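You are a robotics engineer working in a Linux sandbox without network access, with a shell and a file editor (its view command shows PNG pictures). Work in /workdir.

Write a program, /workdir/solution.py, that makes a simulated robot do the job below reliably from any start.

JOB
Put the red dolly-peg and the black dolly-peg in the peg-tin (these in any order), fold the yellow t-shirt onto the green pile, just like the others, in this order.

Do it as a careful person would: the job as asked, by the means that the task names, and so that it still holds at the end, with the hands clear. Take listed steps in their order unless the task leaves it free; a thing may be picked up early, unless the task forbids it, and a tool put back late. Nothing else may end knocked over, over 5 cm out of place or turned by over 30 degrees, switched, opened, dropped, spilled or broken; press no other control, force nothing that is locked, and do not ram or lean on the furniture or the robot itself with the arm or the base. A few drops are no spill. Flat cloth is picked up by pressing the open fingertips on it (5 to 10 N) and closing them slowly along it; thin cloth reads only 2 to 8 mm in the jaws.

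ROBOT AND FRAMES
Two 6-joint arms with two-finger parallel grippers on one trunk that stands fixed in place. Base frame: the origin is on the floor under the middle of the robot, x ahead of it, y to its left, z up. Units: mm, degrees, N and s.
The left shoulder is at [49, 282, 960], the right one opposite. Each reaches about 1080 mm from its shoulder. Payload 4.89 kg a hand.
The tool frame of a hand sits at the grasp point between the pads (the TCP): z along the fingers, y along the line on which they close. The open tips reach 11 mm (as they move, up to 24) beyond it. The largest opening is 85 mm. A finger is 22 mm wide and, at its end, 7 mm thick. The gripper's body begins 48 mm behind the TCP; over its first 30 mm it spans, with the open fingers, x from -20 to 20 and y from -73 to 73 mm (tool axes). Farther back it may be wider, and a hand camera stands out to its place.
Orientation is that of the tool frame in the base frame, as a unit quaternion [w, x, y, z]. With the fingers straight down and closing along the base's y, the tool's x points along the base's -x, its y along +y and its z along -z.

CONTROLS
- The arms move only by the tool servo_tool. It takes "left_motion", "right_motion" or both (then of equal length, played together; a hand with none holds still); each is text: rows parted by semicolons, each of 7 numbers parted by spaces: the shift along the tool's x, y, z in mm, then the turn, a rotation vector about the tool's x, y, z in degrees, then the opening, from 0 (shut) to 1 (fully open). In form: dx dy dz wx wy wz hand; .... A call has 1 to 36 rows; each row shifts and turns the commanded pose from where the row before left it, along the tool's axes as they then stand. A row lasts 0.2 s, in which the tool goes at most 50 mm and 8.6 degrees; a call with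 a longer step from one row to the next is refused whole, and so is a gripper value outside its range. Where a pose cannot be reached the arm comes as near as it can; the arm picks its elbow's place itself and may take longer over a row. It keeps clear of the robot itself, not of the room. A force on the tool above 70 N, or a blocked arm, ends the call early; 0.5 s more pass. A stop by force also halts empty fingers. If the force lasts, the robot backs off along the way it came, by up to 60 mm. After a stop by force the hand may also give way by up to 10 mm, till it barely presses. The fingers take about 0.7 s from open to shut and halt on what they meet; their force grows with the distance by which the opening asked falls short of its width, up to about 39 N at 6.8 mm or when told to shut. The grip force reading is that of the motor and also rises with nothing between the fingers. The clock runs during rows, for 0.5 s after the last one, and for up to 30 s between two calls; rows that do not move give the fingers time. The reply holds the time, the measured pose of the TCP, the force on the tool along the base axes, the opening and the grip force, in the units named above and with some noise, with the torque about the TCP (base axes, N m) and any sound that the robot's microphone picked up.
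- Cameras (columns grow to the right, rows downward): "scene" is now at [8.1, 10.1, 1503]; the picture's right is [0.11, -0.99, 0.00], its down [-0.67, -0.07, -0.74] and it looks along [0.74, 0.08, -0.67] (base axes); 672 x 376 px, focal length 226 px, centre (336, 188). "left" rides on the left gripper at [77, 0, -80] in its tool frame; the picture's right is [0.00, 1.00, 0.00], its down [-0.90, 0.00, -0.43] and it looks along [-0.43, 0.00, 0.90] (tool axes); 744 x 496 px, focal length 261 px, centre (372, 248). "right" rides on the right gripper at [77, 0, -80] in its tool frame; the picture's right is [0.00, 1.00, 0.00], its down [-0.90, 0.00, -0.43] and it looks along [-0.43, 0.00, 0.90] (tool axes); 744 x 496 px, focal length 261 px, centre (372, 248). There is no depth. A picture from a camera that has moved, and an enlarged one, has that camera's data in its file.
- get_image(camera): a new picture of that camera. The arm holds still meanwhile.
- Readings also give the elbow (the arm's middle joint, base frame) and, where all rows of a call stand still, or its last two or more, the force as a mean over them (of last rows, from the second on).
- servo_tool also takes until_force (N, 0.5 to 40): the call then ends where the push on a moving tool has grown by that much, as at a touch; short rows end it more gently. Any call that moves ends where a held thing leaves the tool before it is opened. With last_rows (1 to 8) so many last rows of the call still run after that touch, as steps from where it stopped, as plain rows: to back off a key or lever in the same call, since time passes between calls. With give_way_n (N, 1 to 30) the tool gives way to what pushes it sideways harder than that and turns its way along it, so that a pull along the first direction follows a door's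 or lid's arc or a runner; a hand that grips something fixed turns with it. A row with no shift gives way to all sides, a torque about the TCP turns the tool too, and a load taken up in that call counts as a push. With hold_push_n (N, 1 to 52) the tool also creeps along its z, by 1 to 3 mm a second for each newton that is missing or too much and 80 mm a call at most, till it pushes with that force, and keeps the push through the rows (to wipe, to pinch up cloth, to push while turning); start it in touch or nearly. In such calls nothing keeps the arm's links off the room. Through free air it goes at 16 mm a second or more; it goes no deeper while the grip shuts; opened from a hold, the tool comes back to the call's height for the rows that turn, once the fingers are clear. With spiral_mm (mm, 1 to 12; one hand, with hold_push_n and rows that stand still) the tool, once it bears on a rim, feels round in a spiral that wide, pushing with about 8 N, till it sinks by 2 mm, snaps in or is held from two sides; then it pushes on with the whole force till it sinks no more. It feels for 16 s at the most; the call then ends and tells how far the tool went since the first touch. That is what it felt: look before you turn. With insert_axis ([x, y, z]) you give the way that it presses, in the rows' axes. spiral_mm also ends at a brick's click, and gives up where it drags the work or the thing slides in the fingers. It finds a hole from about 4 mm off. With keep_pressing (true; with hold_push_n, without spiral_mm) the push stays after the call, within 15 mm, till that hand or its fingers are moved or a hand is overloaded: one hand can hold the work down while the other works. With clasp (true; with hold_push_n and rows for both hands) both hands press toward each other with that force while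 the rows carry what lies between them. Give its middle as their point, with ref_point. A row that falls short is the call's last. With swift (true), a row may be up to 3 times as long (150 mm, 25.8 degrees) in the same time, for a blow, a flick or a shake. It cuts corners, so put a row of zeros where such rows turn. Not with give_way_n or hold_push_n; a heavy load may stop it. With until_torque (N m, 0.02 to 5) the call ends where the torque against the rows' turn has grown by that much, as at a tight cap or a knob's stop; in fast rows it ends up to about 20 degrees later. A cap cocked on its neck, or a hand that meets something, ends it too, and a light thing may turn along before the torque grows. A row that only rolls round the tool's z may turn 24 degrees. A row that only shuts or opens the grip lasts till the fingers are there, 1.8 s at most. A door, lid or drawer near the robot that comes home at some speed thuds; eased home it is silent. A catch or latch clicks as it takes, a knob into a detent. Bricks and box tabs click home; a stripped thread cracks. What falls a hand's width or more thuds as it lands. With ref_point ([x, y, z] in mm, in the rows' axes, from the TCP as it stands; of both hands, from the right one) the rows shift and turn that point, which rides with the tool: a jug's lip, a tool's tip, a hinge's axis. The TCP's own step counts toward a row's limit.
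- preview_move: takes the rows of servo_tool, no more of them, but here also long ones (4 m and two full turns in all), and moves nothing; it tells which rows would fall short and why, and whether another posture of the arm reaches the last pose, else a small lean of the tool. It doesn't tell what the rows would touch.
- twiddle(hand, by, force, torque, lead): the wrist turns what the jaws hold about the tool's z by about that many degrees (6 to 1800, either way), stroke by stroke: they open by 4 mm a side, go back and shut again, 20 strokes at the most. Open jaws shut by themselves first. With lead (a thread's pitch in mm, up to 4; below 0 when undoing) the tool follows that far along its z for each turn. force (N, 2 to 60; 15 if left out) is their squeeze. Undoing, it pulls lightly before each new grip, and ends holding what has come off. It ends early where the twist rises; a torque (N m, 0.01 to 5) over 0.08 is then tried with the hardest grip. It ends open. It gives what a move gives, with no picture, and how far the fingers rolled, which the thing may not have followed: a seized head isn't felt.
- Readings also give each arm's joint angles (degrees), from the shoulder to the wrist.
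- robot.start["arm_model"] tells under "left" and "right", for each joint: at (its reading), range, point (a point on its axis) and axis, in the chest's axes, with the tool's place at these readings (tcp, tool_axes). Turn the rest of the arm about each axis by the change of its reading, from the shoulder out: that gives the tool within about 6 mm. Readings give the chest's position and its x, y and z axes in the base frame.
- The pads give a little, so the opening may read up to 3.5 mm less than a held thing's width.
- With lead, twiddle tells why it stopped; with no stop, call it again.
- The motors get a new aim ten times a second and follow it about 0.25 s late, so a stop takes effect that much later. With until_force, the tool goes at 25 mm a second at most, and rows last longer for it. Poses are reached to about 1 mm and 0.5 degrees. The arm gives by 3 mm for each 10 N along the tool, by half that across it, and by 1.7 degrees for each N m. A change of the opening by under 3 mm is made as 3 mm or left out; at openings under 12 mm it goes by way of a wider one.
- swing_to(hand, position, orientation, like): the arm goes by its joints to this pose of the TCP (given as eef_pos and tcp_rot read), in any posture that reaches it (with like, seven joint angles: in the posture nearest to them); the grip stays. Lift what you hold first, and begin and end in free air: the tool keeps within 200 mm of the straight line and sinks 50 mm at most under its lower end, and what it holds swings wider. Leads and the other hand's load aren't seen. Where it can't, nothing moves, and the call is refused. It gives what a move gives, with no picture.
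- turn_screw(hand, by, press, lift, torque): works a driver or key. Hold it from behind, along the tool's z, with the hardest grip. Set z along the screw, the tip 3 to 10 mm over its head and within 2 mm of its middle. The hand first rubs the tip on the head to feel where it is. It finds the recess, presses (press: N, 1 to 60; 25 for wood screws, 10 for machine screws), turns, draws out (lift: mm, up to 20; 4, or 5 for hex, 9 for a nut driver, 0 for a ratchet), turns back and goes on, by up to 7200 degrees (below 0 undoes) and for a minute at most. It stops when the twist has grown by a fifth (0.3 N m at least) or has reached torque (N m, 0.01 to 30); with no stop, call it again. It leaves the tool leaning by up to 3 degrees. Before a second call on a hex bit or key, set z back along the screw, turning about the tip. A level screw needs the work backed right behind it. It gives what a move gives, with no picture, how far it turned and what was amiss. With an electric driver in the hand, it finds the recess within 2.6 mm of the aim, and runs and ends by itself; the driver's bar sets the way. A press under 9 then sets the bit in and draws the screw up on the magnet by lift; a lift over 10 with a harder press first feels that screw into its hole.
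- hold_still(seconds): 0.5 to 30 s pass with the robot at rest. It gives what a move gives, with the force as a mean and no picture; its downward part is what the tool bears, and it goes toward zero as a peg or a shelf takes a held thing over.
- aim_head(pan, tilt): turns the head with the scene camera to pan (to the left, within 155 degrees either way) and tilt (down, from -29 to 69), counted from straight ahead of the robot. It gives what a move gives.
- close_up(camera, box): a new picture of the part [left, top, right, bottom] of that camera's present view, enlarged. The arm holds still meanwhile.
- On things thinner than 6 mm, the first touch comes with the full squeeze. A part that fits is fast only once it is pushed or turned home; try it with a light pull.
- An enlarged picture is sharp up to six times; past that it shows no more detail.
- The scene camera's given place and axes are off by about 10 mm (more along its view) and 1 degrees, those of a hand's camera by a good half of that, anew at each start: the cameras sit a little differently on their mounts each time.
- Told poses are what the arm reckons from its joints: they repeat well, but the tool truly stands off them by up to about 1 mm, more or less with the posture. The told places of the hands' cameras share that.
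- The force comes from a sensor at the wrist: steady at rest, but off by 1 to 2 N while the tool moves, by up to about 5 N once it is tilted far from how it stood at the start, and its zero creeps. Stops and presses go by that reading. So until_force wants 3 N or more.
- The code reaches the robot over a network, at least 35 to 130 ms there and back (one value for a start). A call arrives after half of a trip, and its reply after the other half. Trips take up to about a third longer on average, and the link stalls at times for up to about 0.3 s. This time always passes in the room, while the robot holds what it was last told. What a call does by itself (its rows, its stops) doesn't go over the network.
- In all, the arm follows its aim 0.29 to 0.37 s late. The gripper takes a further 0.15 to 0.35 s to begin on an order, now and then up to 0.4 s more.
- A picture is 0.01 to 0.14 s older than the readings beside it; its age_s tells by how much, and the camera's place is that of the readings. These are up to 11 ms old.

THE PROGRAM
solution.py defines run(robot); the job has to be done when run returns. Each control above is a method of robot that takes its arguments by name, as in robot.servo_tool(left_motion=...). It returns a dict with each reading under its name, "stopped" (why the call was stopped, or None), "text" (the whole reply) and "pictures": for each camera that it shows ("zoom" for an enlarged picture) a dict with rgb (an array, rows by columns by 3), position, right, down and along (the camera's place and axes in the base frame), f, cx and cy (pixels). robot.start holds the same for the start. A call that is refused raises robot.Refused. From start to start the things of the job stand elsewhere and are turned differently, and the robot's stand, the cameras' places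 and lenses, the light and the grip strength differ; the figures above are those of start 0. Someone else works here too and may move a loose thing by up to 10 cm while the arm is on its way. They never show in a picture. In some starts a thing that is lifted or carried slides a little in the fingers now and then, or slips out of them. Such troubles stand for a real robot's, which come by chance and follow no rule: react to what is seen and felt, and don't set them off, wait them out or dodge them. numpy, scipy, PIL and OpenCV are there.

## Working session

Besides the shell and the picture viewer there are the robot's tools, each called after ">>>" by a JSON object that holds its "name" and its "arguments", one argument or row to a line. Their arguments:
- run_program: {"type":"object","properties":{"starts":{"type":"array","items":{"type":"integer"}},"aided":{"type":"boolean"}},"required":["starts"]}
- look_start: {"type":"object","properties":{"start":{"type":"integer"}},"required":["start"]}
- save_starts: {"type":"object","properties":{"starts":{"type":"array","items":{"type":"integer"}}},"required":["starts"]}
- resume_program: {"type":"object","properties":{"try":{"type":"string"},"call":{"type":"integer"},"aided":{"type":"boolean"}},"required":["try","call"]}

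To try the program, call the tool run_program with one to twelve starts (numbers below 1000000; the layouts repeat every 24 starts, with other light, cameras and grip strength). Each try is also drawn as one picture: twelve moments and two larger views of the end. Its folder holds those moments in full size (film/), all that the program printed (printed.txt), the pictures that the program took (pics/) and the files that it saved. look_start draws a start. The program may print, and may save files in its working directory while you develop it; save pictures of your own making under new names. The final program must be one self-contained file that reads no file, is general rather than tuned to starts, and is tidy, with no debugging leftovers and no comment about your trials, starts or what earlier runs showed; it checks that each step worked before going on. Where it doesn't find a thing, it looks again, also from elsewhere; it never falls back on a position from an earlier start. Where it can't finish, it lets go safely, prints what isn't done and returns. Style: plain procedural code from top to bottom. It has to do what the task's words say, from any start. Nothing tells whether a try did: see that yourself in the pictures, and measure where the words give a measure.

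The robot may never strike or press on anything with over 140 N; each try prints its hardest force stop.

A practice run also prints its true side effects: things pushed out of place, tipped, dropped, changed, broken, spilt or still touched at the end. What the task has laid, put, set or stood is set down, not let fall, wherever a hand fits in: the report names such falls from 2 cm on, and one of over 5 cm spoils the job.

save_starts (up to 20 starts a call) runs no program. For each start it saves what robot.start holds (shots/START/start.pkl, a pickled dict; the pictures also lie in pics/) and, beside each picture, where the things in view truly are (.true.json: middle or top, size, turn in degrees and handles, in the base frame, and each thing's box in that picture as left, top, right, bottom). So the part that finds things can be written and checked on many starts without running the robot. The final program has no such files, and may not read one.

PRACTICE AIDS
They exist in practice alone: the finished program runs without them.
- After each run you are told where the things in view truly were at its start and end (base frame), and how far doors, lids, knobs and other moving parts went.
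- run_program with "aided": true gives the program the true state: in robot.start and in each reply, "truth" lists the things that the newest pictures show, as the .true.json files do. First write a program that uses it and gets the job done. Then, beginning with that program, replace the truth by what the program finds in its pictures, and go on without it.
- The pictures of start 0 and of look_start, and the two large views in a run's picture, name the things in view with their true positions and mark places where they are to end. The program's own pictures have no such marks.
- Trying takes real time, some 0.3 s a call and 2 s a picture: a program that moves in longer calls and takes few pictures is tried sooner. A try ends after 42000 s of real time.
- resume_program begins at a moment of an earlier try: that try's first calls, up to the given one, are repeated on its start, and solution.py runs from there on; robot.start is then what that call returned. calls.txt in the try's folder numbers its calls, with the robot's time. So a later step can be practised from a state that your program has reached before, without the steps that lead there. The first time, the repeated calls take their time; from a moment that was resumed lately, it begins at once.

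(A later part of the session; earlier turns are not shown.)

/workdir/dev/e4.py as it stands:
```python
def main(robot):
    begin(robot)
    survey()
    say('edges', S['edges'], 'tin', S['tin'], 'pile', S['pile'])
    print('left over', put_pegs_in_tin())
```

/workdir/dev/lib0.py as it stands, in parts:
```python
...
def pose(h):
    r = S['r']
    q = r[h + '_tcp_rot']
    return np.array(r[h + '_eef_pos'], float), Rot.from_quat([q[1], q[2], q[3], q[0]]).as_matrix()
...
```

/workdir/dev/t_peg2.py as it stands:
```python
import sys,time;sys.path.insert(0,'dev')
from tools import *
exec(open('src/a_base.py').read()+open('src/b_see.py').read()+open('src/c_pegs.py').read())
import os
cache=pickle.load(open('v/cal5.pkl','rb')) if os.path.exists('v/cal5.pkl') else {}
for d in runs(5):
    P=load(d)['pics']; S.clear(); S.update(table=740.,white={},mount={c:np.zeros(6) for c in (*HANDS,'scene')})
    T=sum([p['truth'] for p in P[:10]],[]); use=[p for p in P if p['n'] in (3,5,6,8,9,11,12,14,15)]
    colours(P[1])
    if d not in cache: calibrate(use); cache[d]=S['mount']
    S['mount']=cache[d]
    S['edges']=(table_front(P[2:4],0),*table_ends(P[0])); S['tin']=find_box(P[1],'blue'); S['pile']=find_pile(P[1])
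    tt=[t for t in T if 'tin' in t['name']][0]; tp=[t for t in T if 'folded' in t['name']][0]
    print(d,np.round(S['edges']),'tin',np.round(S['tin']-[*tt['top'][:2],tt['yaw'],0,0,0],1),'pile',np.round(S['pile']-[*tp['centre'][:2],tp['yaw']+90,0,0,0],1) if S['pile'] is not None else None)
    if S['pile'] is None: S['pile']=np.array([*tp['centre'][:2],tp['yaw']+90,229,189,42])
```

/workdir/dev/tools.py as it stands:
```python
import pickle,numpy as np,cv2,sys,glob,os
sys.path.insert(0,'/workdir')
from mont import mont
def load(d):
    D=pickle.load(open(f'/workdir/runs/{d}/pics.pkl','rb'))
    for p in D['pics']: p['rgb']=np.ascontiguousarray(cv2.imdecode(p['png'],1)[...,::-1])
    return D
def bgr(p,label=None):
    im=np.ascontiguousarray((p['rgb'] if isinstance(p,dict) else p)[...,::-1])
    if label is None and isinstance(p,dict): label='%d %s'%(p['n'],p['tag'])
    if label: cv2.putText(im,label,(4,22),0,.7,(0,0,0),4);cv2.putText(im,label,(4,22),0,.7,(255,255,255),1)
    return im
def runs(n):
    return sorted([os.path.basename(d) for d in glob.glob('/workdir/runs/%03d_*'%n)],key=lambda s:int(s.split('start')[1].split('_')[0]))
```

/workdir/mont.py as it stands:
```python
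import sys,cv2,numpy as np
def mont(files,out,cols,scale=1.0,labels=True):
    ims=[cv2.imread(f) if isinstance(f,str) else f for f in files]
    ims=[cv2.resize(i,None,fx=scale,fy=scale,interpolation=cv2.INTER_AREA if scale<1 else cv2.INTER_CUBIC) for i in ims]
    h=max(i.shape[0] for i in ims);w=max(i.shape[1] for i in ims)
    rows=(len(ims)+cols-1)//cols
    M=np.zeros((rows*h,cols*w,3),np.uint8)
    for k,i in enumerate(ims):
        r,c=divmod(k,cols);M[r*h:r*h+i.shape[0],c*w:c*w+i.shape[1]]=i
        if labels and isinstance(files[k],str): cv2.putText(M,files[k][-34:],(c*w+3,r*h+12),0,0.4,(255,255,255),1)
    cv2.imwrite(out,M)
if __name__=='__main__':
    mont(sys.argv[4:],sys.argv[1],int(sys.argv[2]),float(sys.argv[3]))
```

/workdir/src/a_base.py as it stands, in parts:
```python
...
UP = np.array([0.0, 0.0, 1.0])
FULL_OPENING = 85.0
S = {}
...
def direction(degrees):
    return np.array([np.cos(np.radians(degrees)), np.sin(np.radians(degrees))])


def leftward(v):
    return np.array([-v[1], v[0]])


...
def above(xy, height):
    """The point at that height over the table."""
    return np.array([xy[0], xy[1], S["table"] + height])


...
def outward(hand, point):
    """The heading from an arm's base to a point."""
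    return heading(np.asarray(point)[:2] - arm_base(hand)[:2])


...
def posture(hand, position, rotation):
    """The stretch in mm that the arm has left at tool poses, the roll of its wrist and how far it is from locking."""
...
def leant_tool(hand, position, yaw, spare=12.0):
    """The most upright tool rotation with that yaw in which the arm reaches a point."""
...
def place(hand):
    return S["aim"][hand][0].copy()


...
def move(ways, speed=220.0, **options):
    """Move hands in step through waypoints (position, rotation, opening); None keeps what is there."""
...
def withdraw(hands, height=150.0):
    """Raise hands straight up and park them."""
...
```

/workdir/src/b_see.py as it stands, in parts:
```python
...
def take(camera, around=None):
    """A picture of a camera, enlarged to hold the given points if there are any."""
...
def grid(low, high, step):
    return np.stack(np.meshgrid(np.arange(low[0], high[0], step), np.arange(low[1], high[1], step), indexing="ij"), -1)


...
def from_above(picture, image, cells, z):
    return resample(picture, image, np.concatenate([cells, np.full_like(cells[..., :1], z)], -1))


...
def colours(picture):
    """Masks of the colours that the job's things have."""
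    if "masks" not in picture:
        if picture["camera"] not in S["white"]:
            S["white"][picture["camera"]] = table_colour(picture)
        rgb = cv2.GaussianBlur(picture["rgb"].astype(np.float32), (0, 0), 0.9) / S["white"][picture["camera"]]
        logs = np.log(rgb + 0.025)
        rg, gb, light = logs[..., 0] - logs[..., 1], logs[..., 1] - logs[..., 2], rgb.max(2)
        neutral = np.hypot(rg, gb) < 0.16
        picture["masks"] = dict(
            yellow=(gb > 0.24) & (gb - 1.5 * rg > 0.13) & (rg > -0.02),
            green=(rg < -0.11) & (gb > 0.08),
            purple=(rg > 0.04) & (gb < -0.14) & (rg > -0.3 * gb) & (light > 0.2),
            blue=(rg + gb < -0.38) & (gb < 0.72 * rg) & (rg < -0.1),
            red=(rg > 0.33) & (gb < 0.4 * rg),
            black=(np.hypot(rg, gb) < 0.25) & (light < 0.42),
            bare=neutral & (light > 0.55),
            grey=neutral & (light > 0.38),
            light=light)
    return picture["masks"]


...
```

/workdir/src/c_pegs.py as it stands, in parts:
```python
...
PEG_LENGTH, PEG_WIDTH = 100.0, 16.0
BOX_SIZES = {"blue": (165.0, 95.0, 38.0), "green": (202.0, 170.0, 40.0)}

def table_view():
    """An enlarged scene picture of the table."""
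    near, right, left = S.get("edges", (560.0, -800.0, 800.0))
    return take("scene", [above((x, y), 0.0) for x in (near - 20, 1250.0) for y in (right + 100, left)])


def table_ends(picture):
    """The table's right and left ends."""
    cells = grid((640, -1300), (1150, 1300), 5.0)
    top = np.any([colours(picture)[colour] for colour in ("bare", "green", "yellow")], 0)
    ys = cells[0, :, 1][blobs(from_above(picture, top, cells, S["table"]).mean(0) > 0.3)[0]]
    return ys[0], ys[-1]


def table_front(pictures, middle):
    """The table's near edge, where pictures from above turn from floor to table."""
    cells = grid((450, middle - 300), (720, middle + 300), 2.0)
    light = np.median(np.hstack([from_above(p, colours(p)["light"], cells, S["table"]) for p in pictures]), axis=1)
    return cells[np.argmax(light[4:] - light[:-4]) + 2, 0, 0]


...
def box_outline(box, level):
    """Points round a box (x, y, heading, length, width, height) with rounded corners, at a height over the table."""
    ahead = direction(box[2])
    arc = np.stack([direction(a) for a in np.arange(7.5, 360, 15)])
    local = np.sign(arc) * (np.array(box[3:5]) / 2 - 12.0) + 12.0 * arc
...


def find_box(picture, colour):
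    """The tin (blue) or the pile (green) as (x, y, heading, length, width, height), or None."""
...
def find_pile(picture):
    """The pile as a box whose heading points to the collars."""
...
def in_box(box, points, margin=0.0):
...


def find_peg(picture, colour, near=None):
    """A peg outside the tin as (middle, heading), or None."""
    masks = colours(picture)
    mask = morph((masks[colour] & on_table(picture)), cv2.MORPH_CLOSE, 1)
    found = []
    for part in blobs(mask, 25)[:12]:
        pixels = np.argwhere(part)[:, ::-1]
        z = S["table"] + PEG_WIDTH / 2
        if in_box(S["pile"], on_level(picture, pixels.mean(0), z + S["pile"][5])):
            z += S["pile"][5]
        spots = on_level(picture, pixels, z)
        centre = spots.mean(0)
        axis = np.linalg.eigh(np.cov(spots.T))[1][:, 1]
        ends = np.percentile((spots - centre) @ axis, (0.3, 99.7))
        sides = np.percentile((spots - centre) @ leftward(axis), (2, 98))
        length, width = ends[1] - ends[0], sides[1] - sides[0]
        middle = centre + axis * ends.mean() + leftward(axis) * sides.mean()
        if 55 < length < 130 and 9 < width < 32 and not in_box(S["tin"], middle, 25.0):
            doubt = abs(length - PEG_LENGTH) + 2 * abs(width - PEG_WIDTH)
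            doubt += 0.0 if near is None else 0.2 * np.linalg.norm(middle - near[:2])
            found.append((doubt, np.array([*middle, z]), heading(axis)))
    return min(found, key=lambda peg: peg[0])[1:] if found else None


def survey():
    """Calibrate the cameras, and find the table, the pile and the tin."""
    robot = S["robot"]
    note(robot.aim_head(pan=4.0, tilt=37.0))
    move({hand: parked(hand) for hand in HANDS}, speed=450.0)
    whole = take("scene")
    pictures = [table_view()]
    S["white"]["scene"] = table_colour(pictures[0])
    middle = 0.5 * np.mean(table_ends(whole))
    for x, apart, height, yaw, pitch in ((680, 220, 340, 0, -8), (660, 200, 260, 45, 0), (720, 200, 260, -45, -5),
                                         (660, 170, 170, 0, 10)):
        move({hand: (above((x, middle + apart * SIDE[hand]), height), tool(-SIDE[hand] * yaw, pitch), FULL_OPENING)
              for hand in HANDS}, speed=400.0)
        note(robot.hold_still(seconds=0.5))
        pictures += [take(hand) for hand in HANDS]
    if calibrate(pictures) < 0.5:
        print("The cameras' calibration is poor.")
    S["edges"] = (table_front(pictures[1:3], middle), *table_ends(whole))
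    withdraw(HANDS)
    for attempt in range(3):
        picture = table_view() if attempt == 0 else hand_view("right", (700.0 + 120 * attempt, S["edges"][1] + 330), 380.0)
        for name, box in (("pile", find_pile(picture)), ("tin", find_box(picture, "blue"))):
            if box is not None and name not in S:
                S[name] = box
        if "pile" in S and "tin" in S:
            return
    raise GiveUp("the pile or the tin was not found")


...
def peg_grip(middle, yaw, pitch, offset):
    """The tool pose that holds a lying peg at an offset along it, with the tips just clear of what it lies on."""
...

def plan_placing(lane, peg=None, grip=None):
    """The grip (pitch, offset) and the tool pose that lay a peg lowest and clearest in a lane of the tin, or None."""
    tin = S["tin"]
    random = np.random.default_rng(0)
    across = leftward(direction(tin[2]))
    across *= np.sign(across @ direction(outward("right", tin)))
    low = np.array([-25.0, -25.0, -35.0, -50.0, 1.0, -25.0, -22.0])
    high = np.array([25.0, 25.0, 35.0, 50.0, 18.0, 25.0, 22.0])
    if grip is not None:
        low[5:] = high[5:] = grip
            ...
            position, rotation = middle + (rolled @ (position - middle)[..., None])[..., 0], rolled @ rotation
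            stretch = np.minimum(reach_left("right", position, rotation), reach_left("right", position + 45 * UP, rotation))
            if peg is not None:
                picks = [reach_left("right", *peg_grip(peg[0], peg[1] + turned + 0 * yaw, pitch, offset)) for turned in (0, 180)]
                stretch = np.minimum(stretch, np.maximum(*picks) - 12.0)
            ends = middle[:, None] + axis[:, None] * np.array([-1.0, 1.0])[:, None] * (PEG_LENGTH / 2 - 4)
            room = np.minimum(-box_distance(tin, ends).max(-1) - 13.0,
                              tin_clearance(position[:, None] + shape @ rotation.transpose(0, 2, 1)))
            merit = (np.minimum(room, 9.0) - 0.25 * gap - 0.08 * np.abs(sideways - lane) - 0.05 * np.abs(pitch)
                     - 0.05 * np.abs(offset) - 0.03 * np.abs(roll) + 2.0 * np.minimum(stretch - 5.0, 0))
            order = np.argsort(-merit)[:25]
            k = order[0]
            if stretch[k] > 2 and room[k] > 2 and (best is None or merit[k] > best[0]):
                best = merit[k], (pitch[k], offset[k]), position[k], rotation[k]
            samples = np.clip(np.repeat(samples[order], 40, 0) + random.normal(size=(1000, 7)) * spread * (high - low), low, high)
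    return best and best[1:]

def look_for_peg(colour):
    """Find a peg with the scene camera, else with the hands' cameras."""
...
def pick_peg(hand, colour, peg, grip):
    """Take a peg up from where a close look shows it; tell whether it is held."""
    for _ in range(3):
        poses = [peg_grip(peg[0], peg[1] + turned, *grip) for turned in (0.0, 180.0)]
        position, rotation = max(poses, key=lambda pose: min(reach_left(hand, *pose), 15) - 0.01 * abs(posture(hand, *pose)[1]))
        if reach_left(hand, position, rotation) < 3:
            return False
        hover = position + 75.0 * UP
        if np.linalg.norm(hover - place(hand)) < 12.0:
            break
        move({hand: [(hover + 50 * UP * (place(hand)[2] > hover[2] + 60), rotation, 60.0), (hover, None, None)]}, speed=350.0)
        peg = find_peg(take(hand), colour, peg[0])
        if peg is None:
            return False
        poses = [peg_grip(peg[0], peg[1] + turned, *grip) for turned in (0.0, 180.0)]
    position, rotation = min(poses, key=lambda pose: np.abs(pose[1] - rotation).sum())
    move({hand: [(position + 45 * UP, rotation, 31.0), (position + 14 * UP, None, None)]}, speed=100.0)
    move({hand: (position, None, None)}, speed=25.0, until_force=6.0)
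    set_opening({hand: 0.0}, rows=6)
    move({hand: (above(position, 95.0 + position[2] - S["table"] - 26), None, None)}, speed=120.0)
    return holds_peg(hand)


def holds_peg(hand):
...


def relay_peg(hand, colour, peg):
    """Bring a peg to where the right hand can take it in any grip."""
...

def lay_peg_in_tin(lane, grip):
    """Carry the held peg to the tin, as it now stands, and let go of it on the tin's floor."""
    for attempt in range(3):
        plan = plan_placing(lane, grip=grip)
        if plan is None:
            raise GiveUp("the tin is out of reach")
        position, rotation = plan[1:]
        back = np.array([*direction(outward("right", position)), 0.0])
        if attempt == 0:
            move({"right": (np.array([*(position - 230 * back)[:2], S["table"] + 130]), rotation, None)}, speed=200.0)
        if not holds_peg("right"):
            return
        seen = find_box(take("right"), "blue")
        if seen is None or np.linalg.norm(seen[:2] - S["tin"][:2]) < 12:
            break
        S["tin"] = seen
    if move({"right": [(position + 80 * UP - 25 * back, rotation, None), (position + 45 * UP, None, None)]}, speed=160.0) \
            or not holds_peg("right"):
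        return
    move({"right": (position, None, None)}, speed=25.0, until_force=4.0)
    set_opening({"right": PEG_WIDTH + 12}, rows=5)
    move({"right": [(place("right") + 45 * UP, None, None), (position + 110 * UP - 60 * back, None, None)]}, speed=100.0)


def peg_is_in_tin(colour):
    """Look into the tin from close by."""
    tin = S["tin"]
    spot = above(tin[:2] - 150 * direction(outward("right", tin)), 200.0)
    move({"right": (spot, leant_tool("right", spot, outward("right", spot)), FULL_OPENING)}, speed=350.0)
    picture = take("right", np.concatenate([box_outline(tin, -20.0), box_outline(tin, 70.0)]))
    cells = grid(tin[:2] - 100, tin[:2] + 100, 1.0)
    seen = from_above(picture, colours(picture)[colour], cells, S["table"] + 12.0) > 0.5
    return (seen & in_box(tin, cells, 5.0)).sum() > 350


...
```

```bash
cd /workdir; sed -i 's/"blue": (165.0, 95.0, 38.0)/"blue": (165.0, 96.0, 40.0)/' src/c_pegs.py; python3 dev/t_peg2.py | cut -c1-90|head -4; cat src/a_base.py src/b_see.py src/c_pegs.py dev/dbg.py dev/e4.py > solution.py
```

```text
005_start0 [ 588. -705.  700.] tin [  3.5  -1.5 180.  163.7  94.5  36.4] pile [ -9.    5. 
005_start1 [ 590. -805.  605.] tin [  8.   -1.8 180.9 164.4  95.4  36.2] pile [ -7.9  -0.6
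005_start3 [ 590. -605.  800.] tin [  7.5  -4.1 180.8 164.6  95.6  36. ] pile [ -8.3   2.3
005_start5 [ 590. -805.  600.] tin [  4.1  -3.7 360.4 164.   94.5  34.1] pile [-10.   -0.9
```

>>> {"name": "run_program", "arguments": {
  "starts": [0,1,3,5,9,12,13,19,20,21,22,23]
}}

```text
start 0: the program ran to its end; ended at 79 s after 58 calls; force stops 0; side effects: none; picture: runs/006_start0/film.png
truly, at the start (base frame, mm): red dolly-peg middle [729.0, 54.0, 748.0], turned 180.0 degrees; peg tin top [1048.0, -340.0, 744.0], turned -94.0 degrees; black dolly-peg middle [738.0, -31.0, 748.0], turned 94.0 degrees; yellow harvest t-shirt middle [835.0, 323.0, 766.0], its own corners (two of the hem, then the upper outer ends) [[850.0, 312.0, 741.0], [835.0, 377.0, 741.0], [825.0, 418.0, 745.0], [876.0, 233.0, 741.0]], the middle of its top edge [869.0, 433.0, 741.0], 24% lying open; folded harvest t-shirt middle [765.0, -362.0, 771.0], turned -101.0 degrees; folded harvest t-shirt middle [763.0, -362.0, 750.0], turned -104.0 degrees
truly, at the end (base frame, mm): red dolly-peg middle [1071.0, -335.0, 752.0], turned -95.0 degrees; peg tin top [1048.0, -340.0, 744.0], turned -94.0 degrees; black dolly-peg middle [1051.0, -347.0, 752.0], turned 91.0 degrees; yellow harvest t-shirt middle [835.0, 323.0, 766.0], its own corners (two of the hem, then the upper outer ends) [[850.0, 312.0, 741.0], [835.0, 377.0, 741.0], [825.0, 418.0, 745.0], [876.0, 233.0, 741.0]], the middle of its top edge [869.0, 433.0, 741.0], 24% lying open
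left over []
real 266

start 1: the program ran to its end; ended at 85 s after 58 calls; force stops 0; side effects: none; picture: runs/006_start1/film.png
truly, at the start (base frame, mm): red dolly-peg middle [721.0, 0.0, 748.0], turned 8.0 degrees; peg tin top [1100.0, -369.0, 744.0], turned -96.0 degrees; black dolly-peg middle [698.0, -199.0, 748.0], turned -150.0 degrees; yellow harvest t-shirt middle [828.0, 282.0, 766.0], its own corners (two of the hem, then the upper outer ends) [[847.0, 281.0, 741.0], [797.0, 325.0, 741.0], [765.0, 353.0, 745.0], [913.0, 232.0, 741.0]], the middle of its top edge [792.0, 391.0, 741.0], 24% lying open; folded harvest t-shirt middle [785.0, -456.0, 771.0], turned -75.0 degrees; folded harvest t-shirt middle [784.0, -447.0, 750.0], turned -77.0 degrees
truly, at the end (base frame, mm): red dolly-peg middle [1113.0, -389.0, 752.0], turned -116.0 degrees; peg tin top [1095.0, -369.0, 744.0], turned -96.0 degrees; black dolly-peg middle [1073.0, -375.0, 752.0], turned 76.0 degrees; yellow harvest t-shirt middle [828.0, 282.0, 766.0], its own corners (two of the hem, then the upper outer ends) [[847.0, 281.0, 741.0], [797.0, 325.0, 741.0], [765.0, 353.0, 745.0], [913.0, 232.0, 741.0]], the middle of its top edge [792.0, 391.0, 741.0], 24% lying open
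left over []
real 294

start 3: the program ran to its end; ended at 106 s after 71 calls; force stops 0; side effects: none; picture: runs/006_start3/film.png
truly, at the start (base frame, mm): red dolly-peg middle [721.0, 126.0, 748.0], turned -114.0 degrees; peg tin top [1072.0, -287.0, 744.0], turned -92.0 degrees; black dolly-peg middle [830.0, 236.0, 748.0], turned 10.0 degrees; yellow harvest t-shirt middle [795.0, 479.0, 766.0], its own corners (two of the hem, then the upper outer ends) [[812.0, 472.0, 741.0], [778.0, 529.0, 741.0], [756.0, 565.0, 745.0], [861.0, 406.0, 741.0]], the middle of its top edge [793.0, 594.0, 741.0], 24% lying open; folded harvest t-shirt middle [778.0, -295.0, 771.0], turned -95.0 degrees; folded harvest t-shirt middle [776.0, -296.0, 750.0], turned -98.0 degrees
truly, at the end (base frame, mm): red dolly-peg middle [1049.0, -318.0, 752.0], turned 103.0 degrees; peg tin top [1072.0, -287.0, 744.0], turned -92.0 degrees; black dolly-peg middle [1092.0, -285.0, 752.0], turned 73.0 degrees; yellow harvest t-shirt middle [795.0, 479.0, 766.0], its own corners (two of the hem, then the upper outer ends) [[812.0, 472.0, 741.0], [778.0, 529.0, 741.0], [756.0, 565.0, 745.0], [861.0, 406.0, 741.0]], the middle of its top edge [793.0, 594.0, 741.0], 24% lying open
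left over []
real 356

start 5: the program ran to its end; ended at 99 s after 71 calls; force stops 0; side effects: none; picture: runs/006_start5/film.png
truly, at the start (base frame, mm): red dolly-peg middle [873.0, -181.0, 748.0], turned 52.0 degrees; peg tin top [1092.0, -479.0, 744.0], turned -109.0 degrees; black dolly-peg middle [689.0, 97.0, 748.0], turned 12.0 degrees; yellow harvest t-shirt middle [763.0, 218.0, 766.0], its own corners (two of the hem, then the upper outer ends) [[776.0, 205.0, 741.0], [767.0, 271.0, 741.0], [761.0, 313.0, 745.0], [795.0, 125.0, 741.0]], the middle of its top edge [807.0, 324.0, 741.0], 24% lying open; folded harvest t-shirt middle [849.0, -488.0, 771.0], turned -71.0 degrees; folded harvest t-shirt middle [847.0, -482.0, 750.0], turned -74.0 degrees
truly, at the end (base frame, mm): red dolly-peg middle [1117.0, -489.0, 752.0], turned 82.0 degrees; peg tin top [1092.0, -479.0, 744.0], turned -109.0 degrees; black dolly-peg middle [1086.0, -486.0, 752.0], turned -99.0 degrees; yellow harvest t-shirt middle [763.0, 218.0, 766.0], its own corners (two of the hem, then the upper outer ends) [[776.0, 205.0, 741.0], [767.0, 271.0, 741.0], [761.0, 313.0, 745.0], [795.0, 125.0, 741.0]], the middle of its top edge [807.0, 324.0, 741.0], 24% lying open
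left over []
real 351

start 9: the program ran to its end; ended at 82 s after 58 calls; force stops 0; side effects: none; picture: runs/006_start9/film.png
truly, at the start (base frame, mm): red dolly-peg middle [680.0, -178.0, 748.0], turned 165.0 degrees; peg tin top [1058.0, -562.0, 744.0], turned -74.0 degrees; black dolly-peg middle [800.0, -306.0, 748.0], turned 20.0 degrees; yellow harvest t-shirt middle [769.0, 73.0, 766.0], its own corners (two of the hem, then the upper outer ends) [[784.0, 61.0, 741.0], [769.0, 126.0, 741.0], [759.0, 167.0, 745.0], [810.0, -17.0, 741.0]], the middle of its top edge [803.0, 182.0, 741.0], 24% lying open
truly, at the end (base frame, mm): red dolly-peg middle [1070.0, -541.0, 752.0], turned 129.0 degrees; peg tin top [1058.0, -562.0, 744.0], turned -74.0 degrees; black dolly-peg middle [1056.0, -549.0, 753.0], turned 129.0 degrees; yellow harvest t-shirt middle [769.0, 73.0, 766.0], its own corners (two of the hem, then the upper outer ends) [[784.0, 61.0, 741.0], [769.0, 126.0, 741.0], [759.0, 167.0, 745.0], [810.0, -17.0, 741.0]], the middle of its top edge [803.0, 182.0, 741.0], 24% lying open
left over []
real 291

start 12: the program ran to its end; ended at 101 s after 71 calls; force stops 0; side effects: none; picture: runs/006_start12/film.png
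truly, at the start (base frame, mm): red dolly-peg middle [891.0, 74.0, 748.0], turned -39.0 degrees; peg tin top [1106.0, -352.0, 744.0], turned -68.0 degrees; black dolly-peg middle [784.0, 13.0, 748.0], turned 32.0 degrees; yellow harvest t-shirt middle [869.0, 300.0, 766.0], its own corners (two of the hem, then the upper outer ends) [[886.0, 292.0, 741.0], [857.0, 352.0, 741.0], [838.0, 390.0, 745.0], [929.0, 222.0, 741.0]], the middle of its top edge [878.0, 415.0, 741.0], 24% lying open; folded harvest t-shirt middle [825.0, -400.0, 771.0], turned -72.0 degrees
truly, at the end (base frame, mm): red dolly-peg middle [1125.0, -324.0, 752.0], turned -59.0 degrees; peg tin top [1106.0, -352.0, 744.0], turned -68.0 degrees; black dolly-peg middle [1111.0, -345.0, 752.0], turned -55.0 degrees; yellow harvest t-shirt middle [869.0, 300.0, 766.0], its own corners (two of the hem, then the upper outer ends) [[886.0, 292.0, 741.0], [857.0, 352.0, 741.0], [838.0, 390.0, 745.0], [929.0, 222.0, 741.0]], the middle of its top edge [878.0, 415.0, 741.0], 24% lying open
left over []
real 338

start 13: the program ran to its end; ended at 84 s after 58 calls; force stops 0; side effects: none; picture: runs/006_start13/film.png
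truly, at the start (base frame, mm): red dolly-peg middle [662.0, -170.0, 748.0], turned -148.0 degrees; peg tin top [1038.0, -514.0, 744.0], turned -127.0 degrees; black dolly-peg middle [728.0, -332.0, 748.0], turned 177.0 degrees; yellow harvest t-shirt middle [834.0, 125.0, 766.0], its own corners (two of the hem, then the upper outer ends) [[848.0, 112.0, 741.0], [840.0, 178.0, 741.0], [834.0, 220.0, 745.0], [866.0, 31.0, 741.0]], the middle of its top edge [880.0, 231.0, 741.0], 24% lying open; folded harvest t-shirt middle [785.0, -525.0, 771.0], turned -67.0 degrees; folded harvest t-shirt middle [782.0, -523.0, 750.0], turned -70.0 degrees
truly, at the end (base frame, mm): red dolly-peg middle [1042.0, -538.0, 752.0], turned -141.0 degrees; peg tin top [1038.0, -514.0, 744.0], turned -127.0 degrees; black dolly-peg middle [1036.0, -508.0, 752.0], turned 38.0 degrees; yellow harvest t-shirt middle [834.0, 125.0, 766.0], its own corners (two of the hem, then the upper outer ends) [[848.0, 112.0, 741.0], [840.0, 178.0, 741.0], [834.0, 220.0, 745.0], [866.0, 31.0, 741.0]], the middle of its top edge [880.0, 231.0, 741.0], 24% lying open; folded harvest t-shirt middle [785.0, -525.0, 771.0], turned -67.0 degrees
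left over []
real 293

start 19: the program ran to its end; ended at 110 s after 71 calls; force stops 0; side effects: none; picture: runs/006_start19/film.png
truly, at the start (base frame, mm): red dolly-peg middle [722.0, 255.0, 748.0], turned -25.0 degrees; peg tin top [1030.0, -147.0, 744.0], turned -74.0 degrees; black dolly-peg middle [681.0, 389.0, 748.0], turned 162.0 degrees; yellow harvest t-shirt middle [817.0, 544.0, 766.0], its own corners (two of the hem, then the upper outer ends) [[835.0, 537.0, 741.0], [801.0, 595.0, 741.0], [780.0, 631.0, 745.0], [883.0, 470.0, 741.0]], the middle of its top edge [818.0, 659.0, 741.0], 24% lying open; folded harvest t-shirt middle [761.0, -195.0, 771.0], turned -82.0 degrees; folded harvest t-shirt middle [761.0, -187.0, 750.0], turned -85.0 degrees
truly, at the end (base frame, mm): red dolly-peg middle [1052.0, -139.0, 752.0], turned 92.0 degrees; peg tin top [1030.0, -147.0, 744.0], turned -74.0 degrees; black dolly-peg middle [1036.0, -147.0, 752.0], turned -89.0 degrees; yellow harvest t-shirt middle [817.0, 544.0, 766.0], its own corners (two of the hem, then the upper outer ends) [[835.0, 537.0, 741.0], [801.0, 595.0, 741.0], [780.0, 631.0, 745.0], [883.0, 470.0, 741.0]], the middle of its top edge [818.0, 659.0, 741.0], 24% lying open
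left over []
real 351

start 20: the program ran to its end; ended at 92 s after 58 calls; force stops 0; side effects: none; picture: runs/006_start20/film.png
truly, at the start (base frame, mm): red dolly-peg middle [713.0, 171.0, 748.0], turned 180.0 degrees; black dolly-peg middle [671.0, 297.0, 748.0], turned 160.0 degrees; yellow harvest t-shirt middle [786.0, 458.0, 766.0], its own corners (two of the hem, then the upper outer ends) [[804.0, 458.0, 741.0], [753.0, 500.0, 741.0], [719.0, 526.0, 745.0], [873.0, 412.0, 741.0]], the middle of its top edge [745.0, 566.0, 741.0], 24% lying open; folded harvest t-shirt middle [846.0, -184.0, 771.0], turned -106.0 degrees; folded harvest t-shirt middle [844.0, -181.0, 750.0], turned -109.0 degrees
truly, at the end (base frame, mm): red dolly-peg middle [1105.0, -266.0, 752.0], turned 91.0 degrees; peg tin top [1069.0, -255.0, 744.0], turned -92.0 degrees; black dolly-peg middle [1083.0, -270.0, 759.0], turned -115.0 degrees; yellow harvest t-shirt middle [786.0, 458.0, 766.0], its own corners (two of the hem, then the upper outer ends) [[804.0, 458.0, 741.0], [753.0, 500.0, 741.0], [719.0, 526.0, 745.0], [873.0, 412.0, 741.0]], the middle of its top edge [745.0, 566.0, 741.0], 24% lying open
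left over []
real 309

start 21: the program ran to its end; ended at 72 s after 51 calls; force stops 0; side effects: none; picture: runs/006_start21/film.png
truly, at the start (base frame, mm): red dolly-peg middle [671.0, -21.0, 748.0], turned 178.0 degrees; peg tin top [1082.0, -327.0, 744.0], turned -115.0 degrees; black dolly-peg middle [741.0, 199.0, 748.0], turned -155.0 degrees; yellow harvest t-shirt middle [817.0, 314.0, 766.0], its own corners (two of the hem, then the upper outer ends) [[835.0, 306.0, 741.0], [801.0, 364.0, 741.0], [779.0, 400.0, 745.0], [884.0, 241.0, 741.0]], the middle of its top edge [817.0, 429.0, 741.0], 24% lying open; folded harvest t-shirt middle [790.0, -252.0, 771.0], turned -65.0 degrees; folded harvest t-shirt middle [786.0, -252.0, 750.0], turned -68.0 degrees
truly, at the end (base frame, mm): red dolly-peg middle [1084.0, -340.0, 752.0], turned -124.0 degrees; peg tin top [1082.0, -327.0, 744.0], turned -115.0 degrees; black dolly-peg middle [741.0, 199.0, 748.0], turned -155.0 degrees; yellow harvest t-shirt middle [817.0, 314.0, 766.0], its own corners (two of the hem, then the upper outer ends) [[835.0, 306.0, 741.0], [801.0, 364.0, 741.0], [779.0, 400.0, 745.0], [884.0, 241.0, 741.0]], the middle of its top edge [817.0, 429.0, 741.0], 24% lying open
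left over []
real 235

start 22: the program ran to its end; ended at 115 s after 72 calls; force stops 0; side effects: none; picture: runs/006_start22/film.png
truly, at the start (base frame, mm): red dolly-peg middle [847.0, 186.0, 748.0], turned 1.0 degrees; peg tin top [1074.0, -191.0, 744.0], turned -95.0 degrees; black dolly-peg middle [707.0, 216.0, 748.0], turned 19.0 degrees; yellow harvest t-shirt middle [848.0, 424.0, 766.0], its own corners (two of the hem, then the upper outer ends) [[864.0, 414.0, 741.0], [840.0, 476.0, 741.0], [825.0, 516.0, 745.0], [900.0, 340.0, 741.0]], the middle of its top edge [867.0, 537.0, 741.0], 24% lying open
truly, at the end (base frame, mm): red dolly-peg middle [1094.0, -200.0, 752.0], turned 73.0 degrees; peg tin top [1068.0, -190.0, 744.0], turned -95.0 degrees; black dolly-peg middle [1078.0, -197.0, 752.0], turned -108.0 degrees; yellow harvest t-shirt middle [848.0, 424.0, 766.0], its own corners (two of the hem, then the upper outer ends) [[864.0, 414.0, 741.0], [840.0, 476.0, 741.0], [825.0, 516.0, 745.0], [900.0, 340.0, 741.0]], the middle of its top edge [867.0, 537.0, 741.0], 24% lying open
left over []
real 360

start 23: the program ran to its end; ended at 85 s after 58 calls; force stops 0; side effects: none; picture: runs/006_start23/film.png
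truly, at the start (base frame, mm): red dolly-peg middle [642.0, 248.0, 748.0], turned 137.0 degrees; peg tin top [1066.0, -192.0, 744.0], turned -56.0 degrees; black dolly-peg middle [741.0, 161.0, 748.0], turned 50.0 degrees; yellow harvest t-shirt middle [817.0, 475.0, 766.0], its own corners (two of the hem, then the upper outer ends) [[836.0, 472.0, 741.0], [790.0, 521.0, 741.0], [760.0, 551.0, 745.0], [898.0, 418.0, 741.0]], the middle of its top edge [790.0, 586.0, 741.0], 24% lying open; folded harvest t-shirt middle [780.0, -223.0, 771.0], turned -64.0 degrees; folded harvest t-shirt middle [776.0, -223.0, 750.0], turned -66.0 degrees
truly, at the end (base frame, mm): red dolly-peg middle [1077.0, -181.0, 752.0], turned 143.0 degrees; peg tin top [1066.0, -192.0, 744.0], turned -56.0 degrees; black dolly-peg middle [1093.0, -163.0, 759.0], turned -56.0 degrees; yellow harvest t-shirt middle [817.0, 475.0, 766.0], its own corners (two of the hem, then the upper outer ends) [[836.0, 472.0, 741.0], [790.0, 521.0, 741.0], [760.0, 551.0, 745.0], [898.0, 418.0, 741.0]], the middle of its top edge [790.0, 586.0, 741.0], 24% lying open
left over []
real 282
```

```bash
cd /workdir; grep -E "close_up|get_image" runs/006_start21/log.txt | tail -12 | tr '\n' ';'; python3 - <<'E'
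import sys;sys.path.insert(0,'dev')
from tools import *
D=load('006_start21')['pics']
ims=[bgr(p) for p in D[-7:-2]]+[bgr(D[-1])]
D=load('006_start20')['pics']; ims+=[bgr(p) for p in D[-5:] if p['n']!=D[-2]['n']][1:]
mont(ims,'v/a.png',3,0.75)
E
```

```text
#23 close_up scene ;#24 close_up scene ;#26 get_image right ;#32 get_image right ;#38 get_image right ;#39 close_up right ;#41 close_up scene ;#42 close_up scene ;#44 get_image left ;#47 get_image right ;#49 get_image right ;#50 close_up right ;
```

View /workdir/v/a.png

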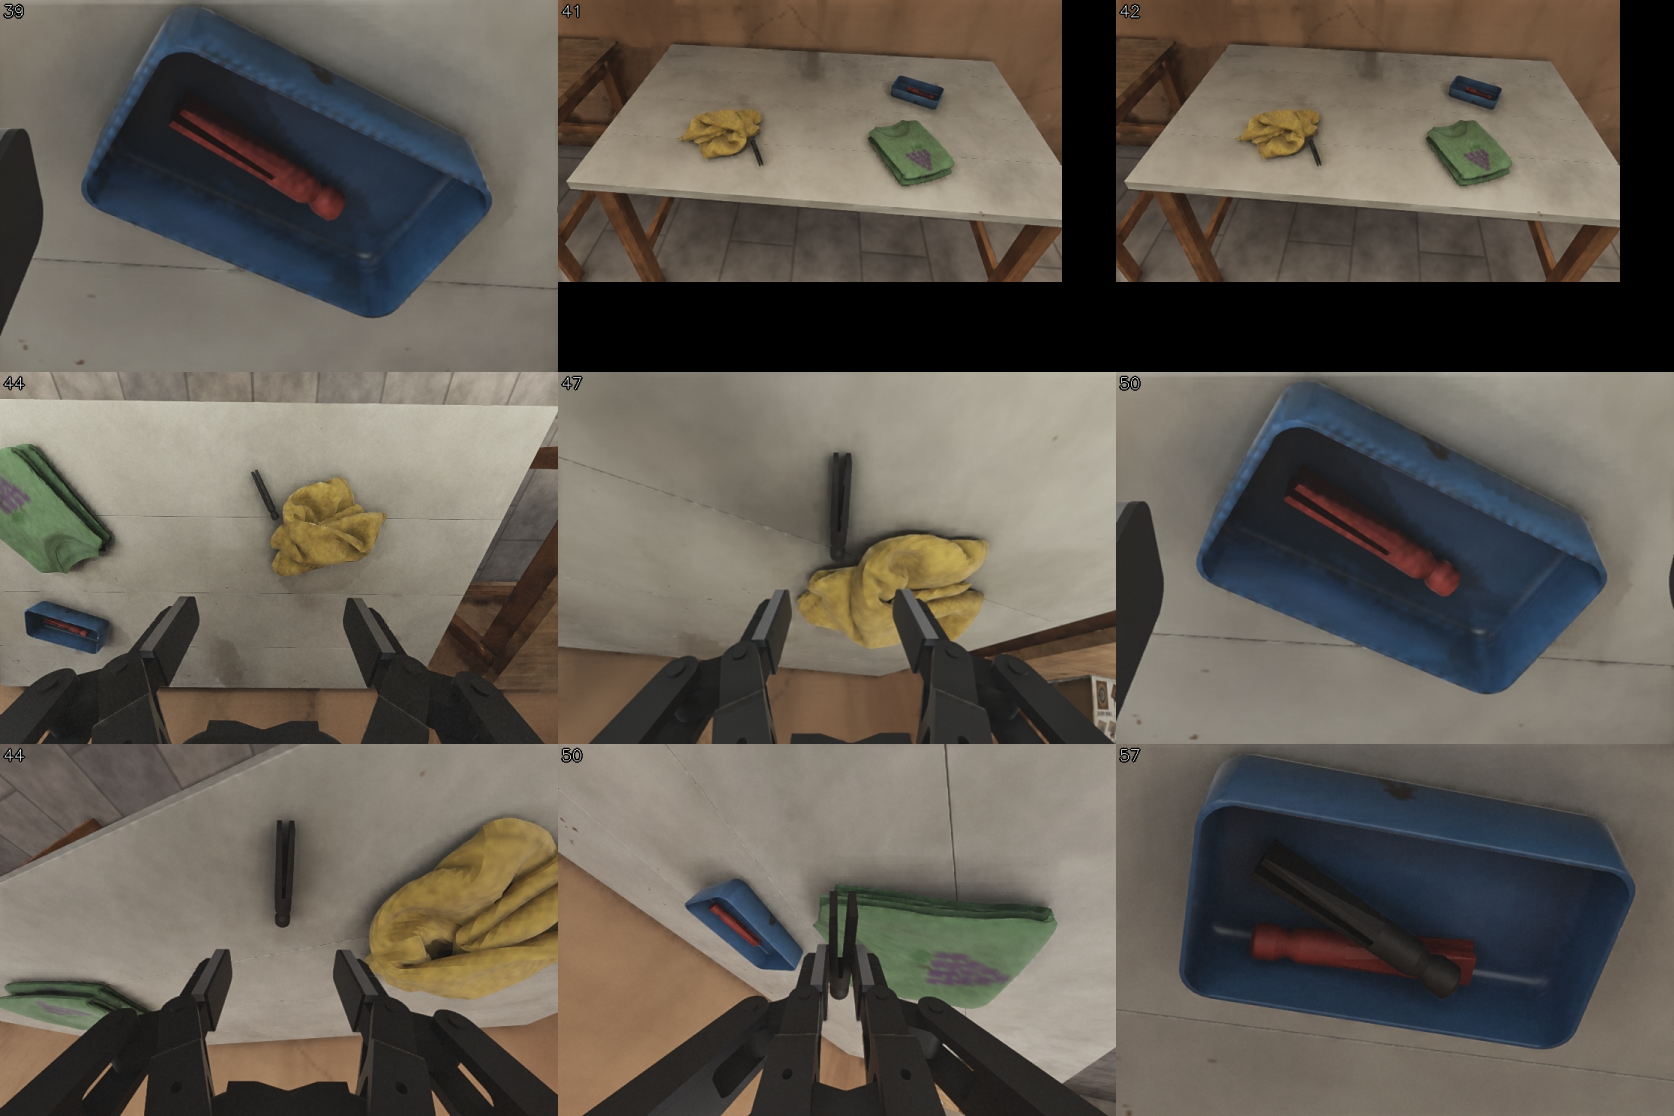

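```bash
cd /workdir; python3 - <<'E'
s=open('src/c_pegs.py').read()
old=s[s.index('def find_peg('):s.index('def survey(')]
new='''def bar_scores(image, step, angle):
    """How much more of an image's value lies on a peg-sized bar than round it, for every place of the bar."""
    offsets = grid((-66, -66), (66 + step, 66 + step), step)
    along, across = np.abs(offsets @ direction(angle)), np.abs(offsets @ leftward(direction(angle)))
    bar = np.clip(PEG_LENGTH / 2 + 1 - along, 0, 2) * np.clip(PEG_WIDTH / 2 + 1 - across, 0, 2)
    border = ((along < 45) & (across > 13) & (across < 20)) | ((along > 55) & (along < 63) & (across < 8))
    return cv2.filter2D(image, -1, (bar / bar.sum() - border / border.sum()).astype(np.float32))


def best_bar(picture, image, low, high, z, allowed):
    """The score, the middle and the heading of the likeliest peg at a level, among the allowed places."""
    angles = np.arange(0.0, 180.0, 7.5)
    for step in (2.0, 1.0):
        cells = grid(low, high, step)
        seen = from_above(picture, image, cells, z)
        scores = np.stack([bar_scores(seen, step, angle) for angle in angles]) * allowed(cells)
        k, i, j = np.unravel_index(scores.argmax(), scores.shape)
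        low, high, angle = cells[i, j] - 75, cells[i, j] + 75, angles[k]
        angles = angle + np.arange(-6.0, 6.1, 1.5)
    return scores[k, i, j], np.array([*cells[i, j], z]), angle


def peg_likeness(picture, colour):
    masks = colours(picture)
    if colour == "red":
        return masks["red"].astype(np.float32)
    return np.clip((0.55 - masks["light"]) / 0.25, 0, 1) * masks["black"]


def find_peg(picture, colour, near=None):
    """A peg on the table or on the pile as (middle, heading), or None."""
    front, right, left = S["edges"]
    pile, z = S["pile"], S["table"] + PEG_WIDTH / 2
    low, high = np.array([front - 60, right]), np.array([1300.0, left])
    if near is not None:
        low, high = np.maximum(low, near[:2] - 190), np.minimum(high, near[:2] + 190)
    likeness = peg_likeness(picture, colour)

    def free(cells):
        return ((cells[..., 0] > front + 8) & (cells[..., 1] > right + 20) & (cells[..., 1] < left - 20)
                & ~in_box(S["tin"], cells, 15.0) & ~in_box(pile, cells, 8.0))

    score, middle, angle = max(
        best_bar(picture, likeness, low, high, z, free),
        best_bar(picture, likeness, pile[:2] - 190, pile[:2] + 190, z + pile[5], lambda cells: in_box(pile, cells, -5.0)),
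        key=lambda bar: bar[0])
    return (middle, angle) if score > 0.45 else None


'''
s=s.replace(old,new)
old=s[s.index('def peg_is_in_tin('):]
new='''def peg_in_tin(colour):
    """Look into the tin from close by; return the peg as (middle, heading) if it lies there."""
    tin = S["tin"]
    spot = above(tin[:2] - 150 * direction(outward("right", tin)), 230.0)
    move({"right": (spot, leant_tool("right", spot, outward("right", spot)), FULL_OPENING)}, speed=350.0)
    picture = take("right", np.concatenate([box_outline(tin, -20.0), box_outline(tin, 70.0)]))
    likeness = colours(picture)["red" if colour == "red" else "soot"]
    score, middle, angle = best_bar(picture, likeness, tin[:2] - 150, tin[:2] + 150, S["table"] + 14.0,
                                    lambda cells: in_box(tin, cells))
    return (middle, angle) if score > 0.3 else None


def put_pegs_in_tin():
    """Put both pegs in the tin; return the colours of those that are not there."""
    waiting, lying = ["red", "black"], None
    for _ in range(10):
        if not waiting:
            break
        colour = waiting[0]
        seen = find_box(table_view(), "blue")
        S["tin"] = S["tin"] if seen is None else seen
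        peg = look_for_peg(colour)
        released = False
        if peg is not None:
            plan = plan_placing(lying, peg=peg)
            if plan is None:
                relay_peg("left" if peg[0][1] > 0 else "right", colour, peg)
                continue
            released = pick_peg("right", colour, peg, plan[0]) and lay_peg_in_tin(lying, plan[0])
        seen = peg_in_tin(colour) if released or peg is None else None
        withdraw(["right"])
        if seen is not None or (released and find_peg(table_view(), colour) is None):
            waiting.remove(colour)
            lying = seen
        else:
            waiting.reverse()
    return waiting

'''
s=s.replace(old,new)
s=s.replace('''def plan_placing(lane, peg=None, grip=None):
    """The grip (pitch, offset) and the tool pose that lay a peg lowest and clearest in a lane of the tin, or None."""''','''def plan_placing(lying, peg=None, grip=None):
    """The grip (pitch, offset) and the tool pose that lay a peg low and clear in the tin, beside one lying there."""''')
s=s.replace('''            merit = (np.minimum(room, 9.0) - 0.25 * gap - 0.08 * np.abs(sideways - lane) - 0.05 * np.abs(pitch)''','''            if lying is None:
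                crowding = 0.1 * np.abs(sideways - 20.0)
            else:
                off_line = (ends[..., :2] - lying[0][:2]) @ leftward(direction(lying[1]))
                crowding = 0.2 * np.clip(22.0 - (off_line * np.sign(off_line.sum(-1))[:, None]).min(-1), 0, 25)
            merit = (np.minimum(room, 9.0) - 0.25 * gap - crowding - 0.05 * np.abs(pitch)''')
s=s.replace('def lay_peg_in_tin(lane, grip):','def lay_peg_in_tin(lying, grip):').replace('plan = plan_placing(lane, grip=grip)','plan = plan_placing(lying, grip=grip)')
s=s.replace('''let go of it on the tin's floor."""''','''let go of it on the tin's floor; tell whether that was done."""''')
s=s.replace('''        if not holds_peg("right"):
            return
''','''        if not holds_peg("right"):
            return False
''')
s=s.replace('''    if move({"right": [(position + 80 * UP - 25 * back, rotation, None), (position + 45 * UP, None, None)]}, speed=160.0) \\
            or not holds_peg("right"):
        return
''','''    move({"right": [(position + 80 * UP - 25 * back, rotation, None), (position + 45 * UP, None, None)]}, speed=160.0)
    if not holds_peg("right"):
        return False
''')
s=s.replace('''(position + 110 * UP - 60 * back, None, None)]}, speed=100.0)
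''','''(position + 110 * UP - 60 * back, None, None)]}, speed=100.0)
    return True
''')
s=s.replace('''        poses = [peg_grip(peg[0], peg[1] + turned, *grip) for turned in (0.0, 180.0)]
    position, rotation = min(poses, key=lambda pose: np.abs(pose[1] - rotation).sum())
''','''    else:
        return False
''')
s=s.replace('''        if np.linalg.norm(hover - place(hand)) < 12.0:
            break
''','''        if looks and np.linalg.norm(hover - place(hand)) < 14.0:
            break
''').replace('''    for _ in range(3):
        poses =''','''    for looks in range(4):
        poses =''')
s=s.replace('''- 0.01 * abs(posture(hand, *pose)[1]))''','''- 0.01 * abs(posture(hand, *pose)[1])
                                 - 5 * looks * np.abs(pose[1] - S["aim"][hand][1]).sum())''')
open('src/c_pegs.py','w').write(s)
s=open('src/b_see.py').read()
s=s.replace('''            black=(np.hypot(rg, gb) < 0.25) & (light < 0.42),
''','''            black=np.hypot(rg, gb) < 0.25,
            soot=(np.abs(rg) < 0.16) & (gb > -0.17) & (gb < 0.12) & (rg + gb > -0.23) & (light < 0.5),
''')
open('src/b_see.py','w').write(s)
E
cat > dev/t_peg3.py <<'E'
import sys,time;sys.path.insert(0,'dev')
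from tools import *
exec(open('src/a_base.py').read()+open('src/b_see.py').read()+open('src/c_pegs.py').read())
for d in runs(6):
    P=load(d)['pics']; S.clear(); S.update(table=740.,white=P[-1]['white'],mount=P[-1]['mount'])
    S['edges']=(table_front(P[2:4],0),*table_ends(P[0])); S['tin']=tin=find_box(P[1],'blue'); S['pile']=find_pile(P[1])
    bb=best_bar; out=[]
    def best_bar(*a):
        r=bb(*a); out.append(r[0]); return r
    line=d[4:]
    for p in P[10:]:
        if p['camera']=='right' and p['f']>400:
            line+=' T['+' '.join('%.2f'%bb(p,colours(p)[c],tin[:2]-150,tin[:2]+150,754.,lambda c:in_box(tin,c))[0] for c in('red','soot'))+']'
    for p in (P[1],[p for p in P if p['camera']=='scene'][-1]):
      for c in ('red','black'):
        out.clear(); t=time.time(); peg=find_peg(p,c); t=time.time()-t
        line+=' %s %.2f/%.2f %s'%(c[0],*out,peg and np.round([*peg[0][:2],peg[1]]).astype(int).tolist() if p is P[1] else '')
    print(line,'%.1fs'%t); best_bar=bb
E
python3 dev/t_peg3.py
```

```text
start0 T[0.99 0.05] T[0.99 0.99] r 0.79/0.00 [731, 54, 0] b 0.84/0.10 [737, -30, 93] r 0.13/0.00  b 0.87/0.11  0.4s
start1 T[0.99 0.06] T[0.99 0.87] r 0.74/0.00 [719, 0, 8] b 0.81/0.05 [699, -199, 30] r 0.18/0.00  b 0.86/0.06  0.4s
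start3 T[0.00 0.04] T[0.00 0.98] T[0.78 0.99] r 0.96/0.00 [722, 127, 66] b 0.69/0.10 [827, 235, 10] r 0.97/0.00  b 0.29/0.11  0.4s
start5 T[0.99 0.09] T[0.99 0.10] T[0.99 0.99] r 0.93/0.00 [873, -181, 51] b 0.70/0.06 [689, 98, 14] r 0.20/0.00  b 0.80/0.08  0.4s
start9 T[0.98 0.05] T[0.93 0.89] r 0.80/0.00 [685, -179, 165] b 0.89/0.13 [801, -305, 20] r 0.20/0.00  b 0.89/0.16  0.4s
start12 T[0.99 0.09] T[0.99 0.97] r 0.92/0.00 [891, 73, 141] b 0.78/0.09 [784, 14, 32] r 0.25/0.00  b 0.82/0.10  0.4s
start13 T[0.98 0.09] T[0.97 0.96] r 0.92/0.00 [662, -169, 33] b 0.76/0.06 [726, -331, -3] r 0.20/0.00  b 0.78/0.10  0.4s
start19 T[0.99 0.05] T[0.96 0.99] r 0.92/0.00 [723, 254, 156] b 0.90/0.09 [680, 388, 162] r 0.18/0.00  b 0.80/0.08  0.4s
start20 T[0.99 0.06] T[0.66 0.99] r 0.76/0.00 [717, 170, 0] b 0.89/0.11 [671, 296, 160] r 0.21/0.00  b 0.94/0.12  0.4s
start21 T[0.87 0.35] T[0.87 0.35] r 0.61/0.00 [677, -21, -3] b 0.61/0.04 [753, 206, 28] r 0.07/0.00  b 0.67/0.05  0.4s
start22 T[0.99 0.09] T[0.99 0.06] T[0.95 0.99] r 0.76/0.00 [844, 185, 2] b 0.46/0.10 [702, 213, 18] r 0.20/0.00  b 0.78/0.13  0.3s
start23 T[0.96 0.09] T[0.96 0.98] r 0.94/0.00 [642, 247, 136] b 0.69/0.03 [742, 162, 50] r 0.19/0.00  b 0.77/0.04  0.4s
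```

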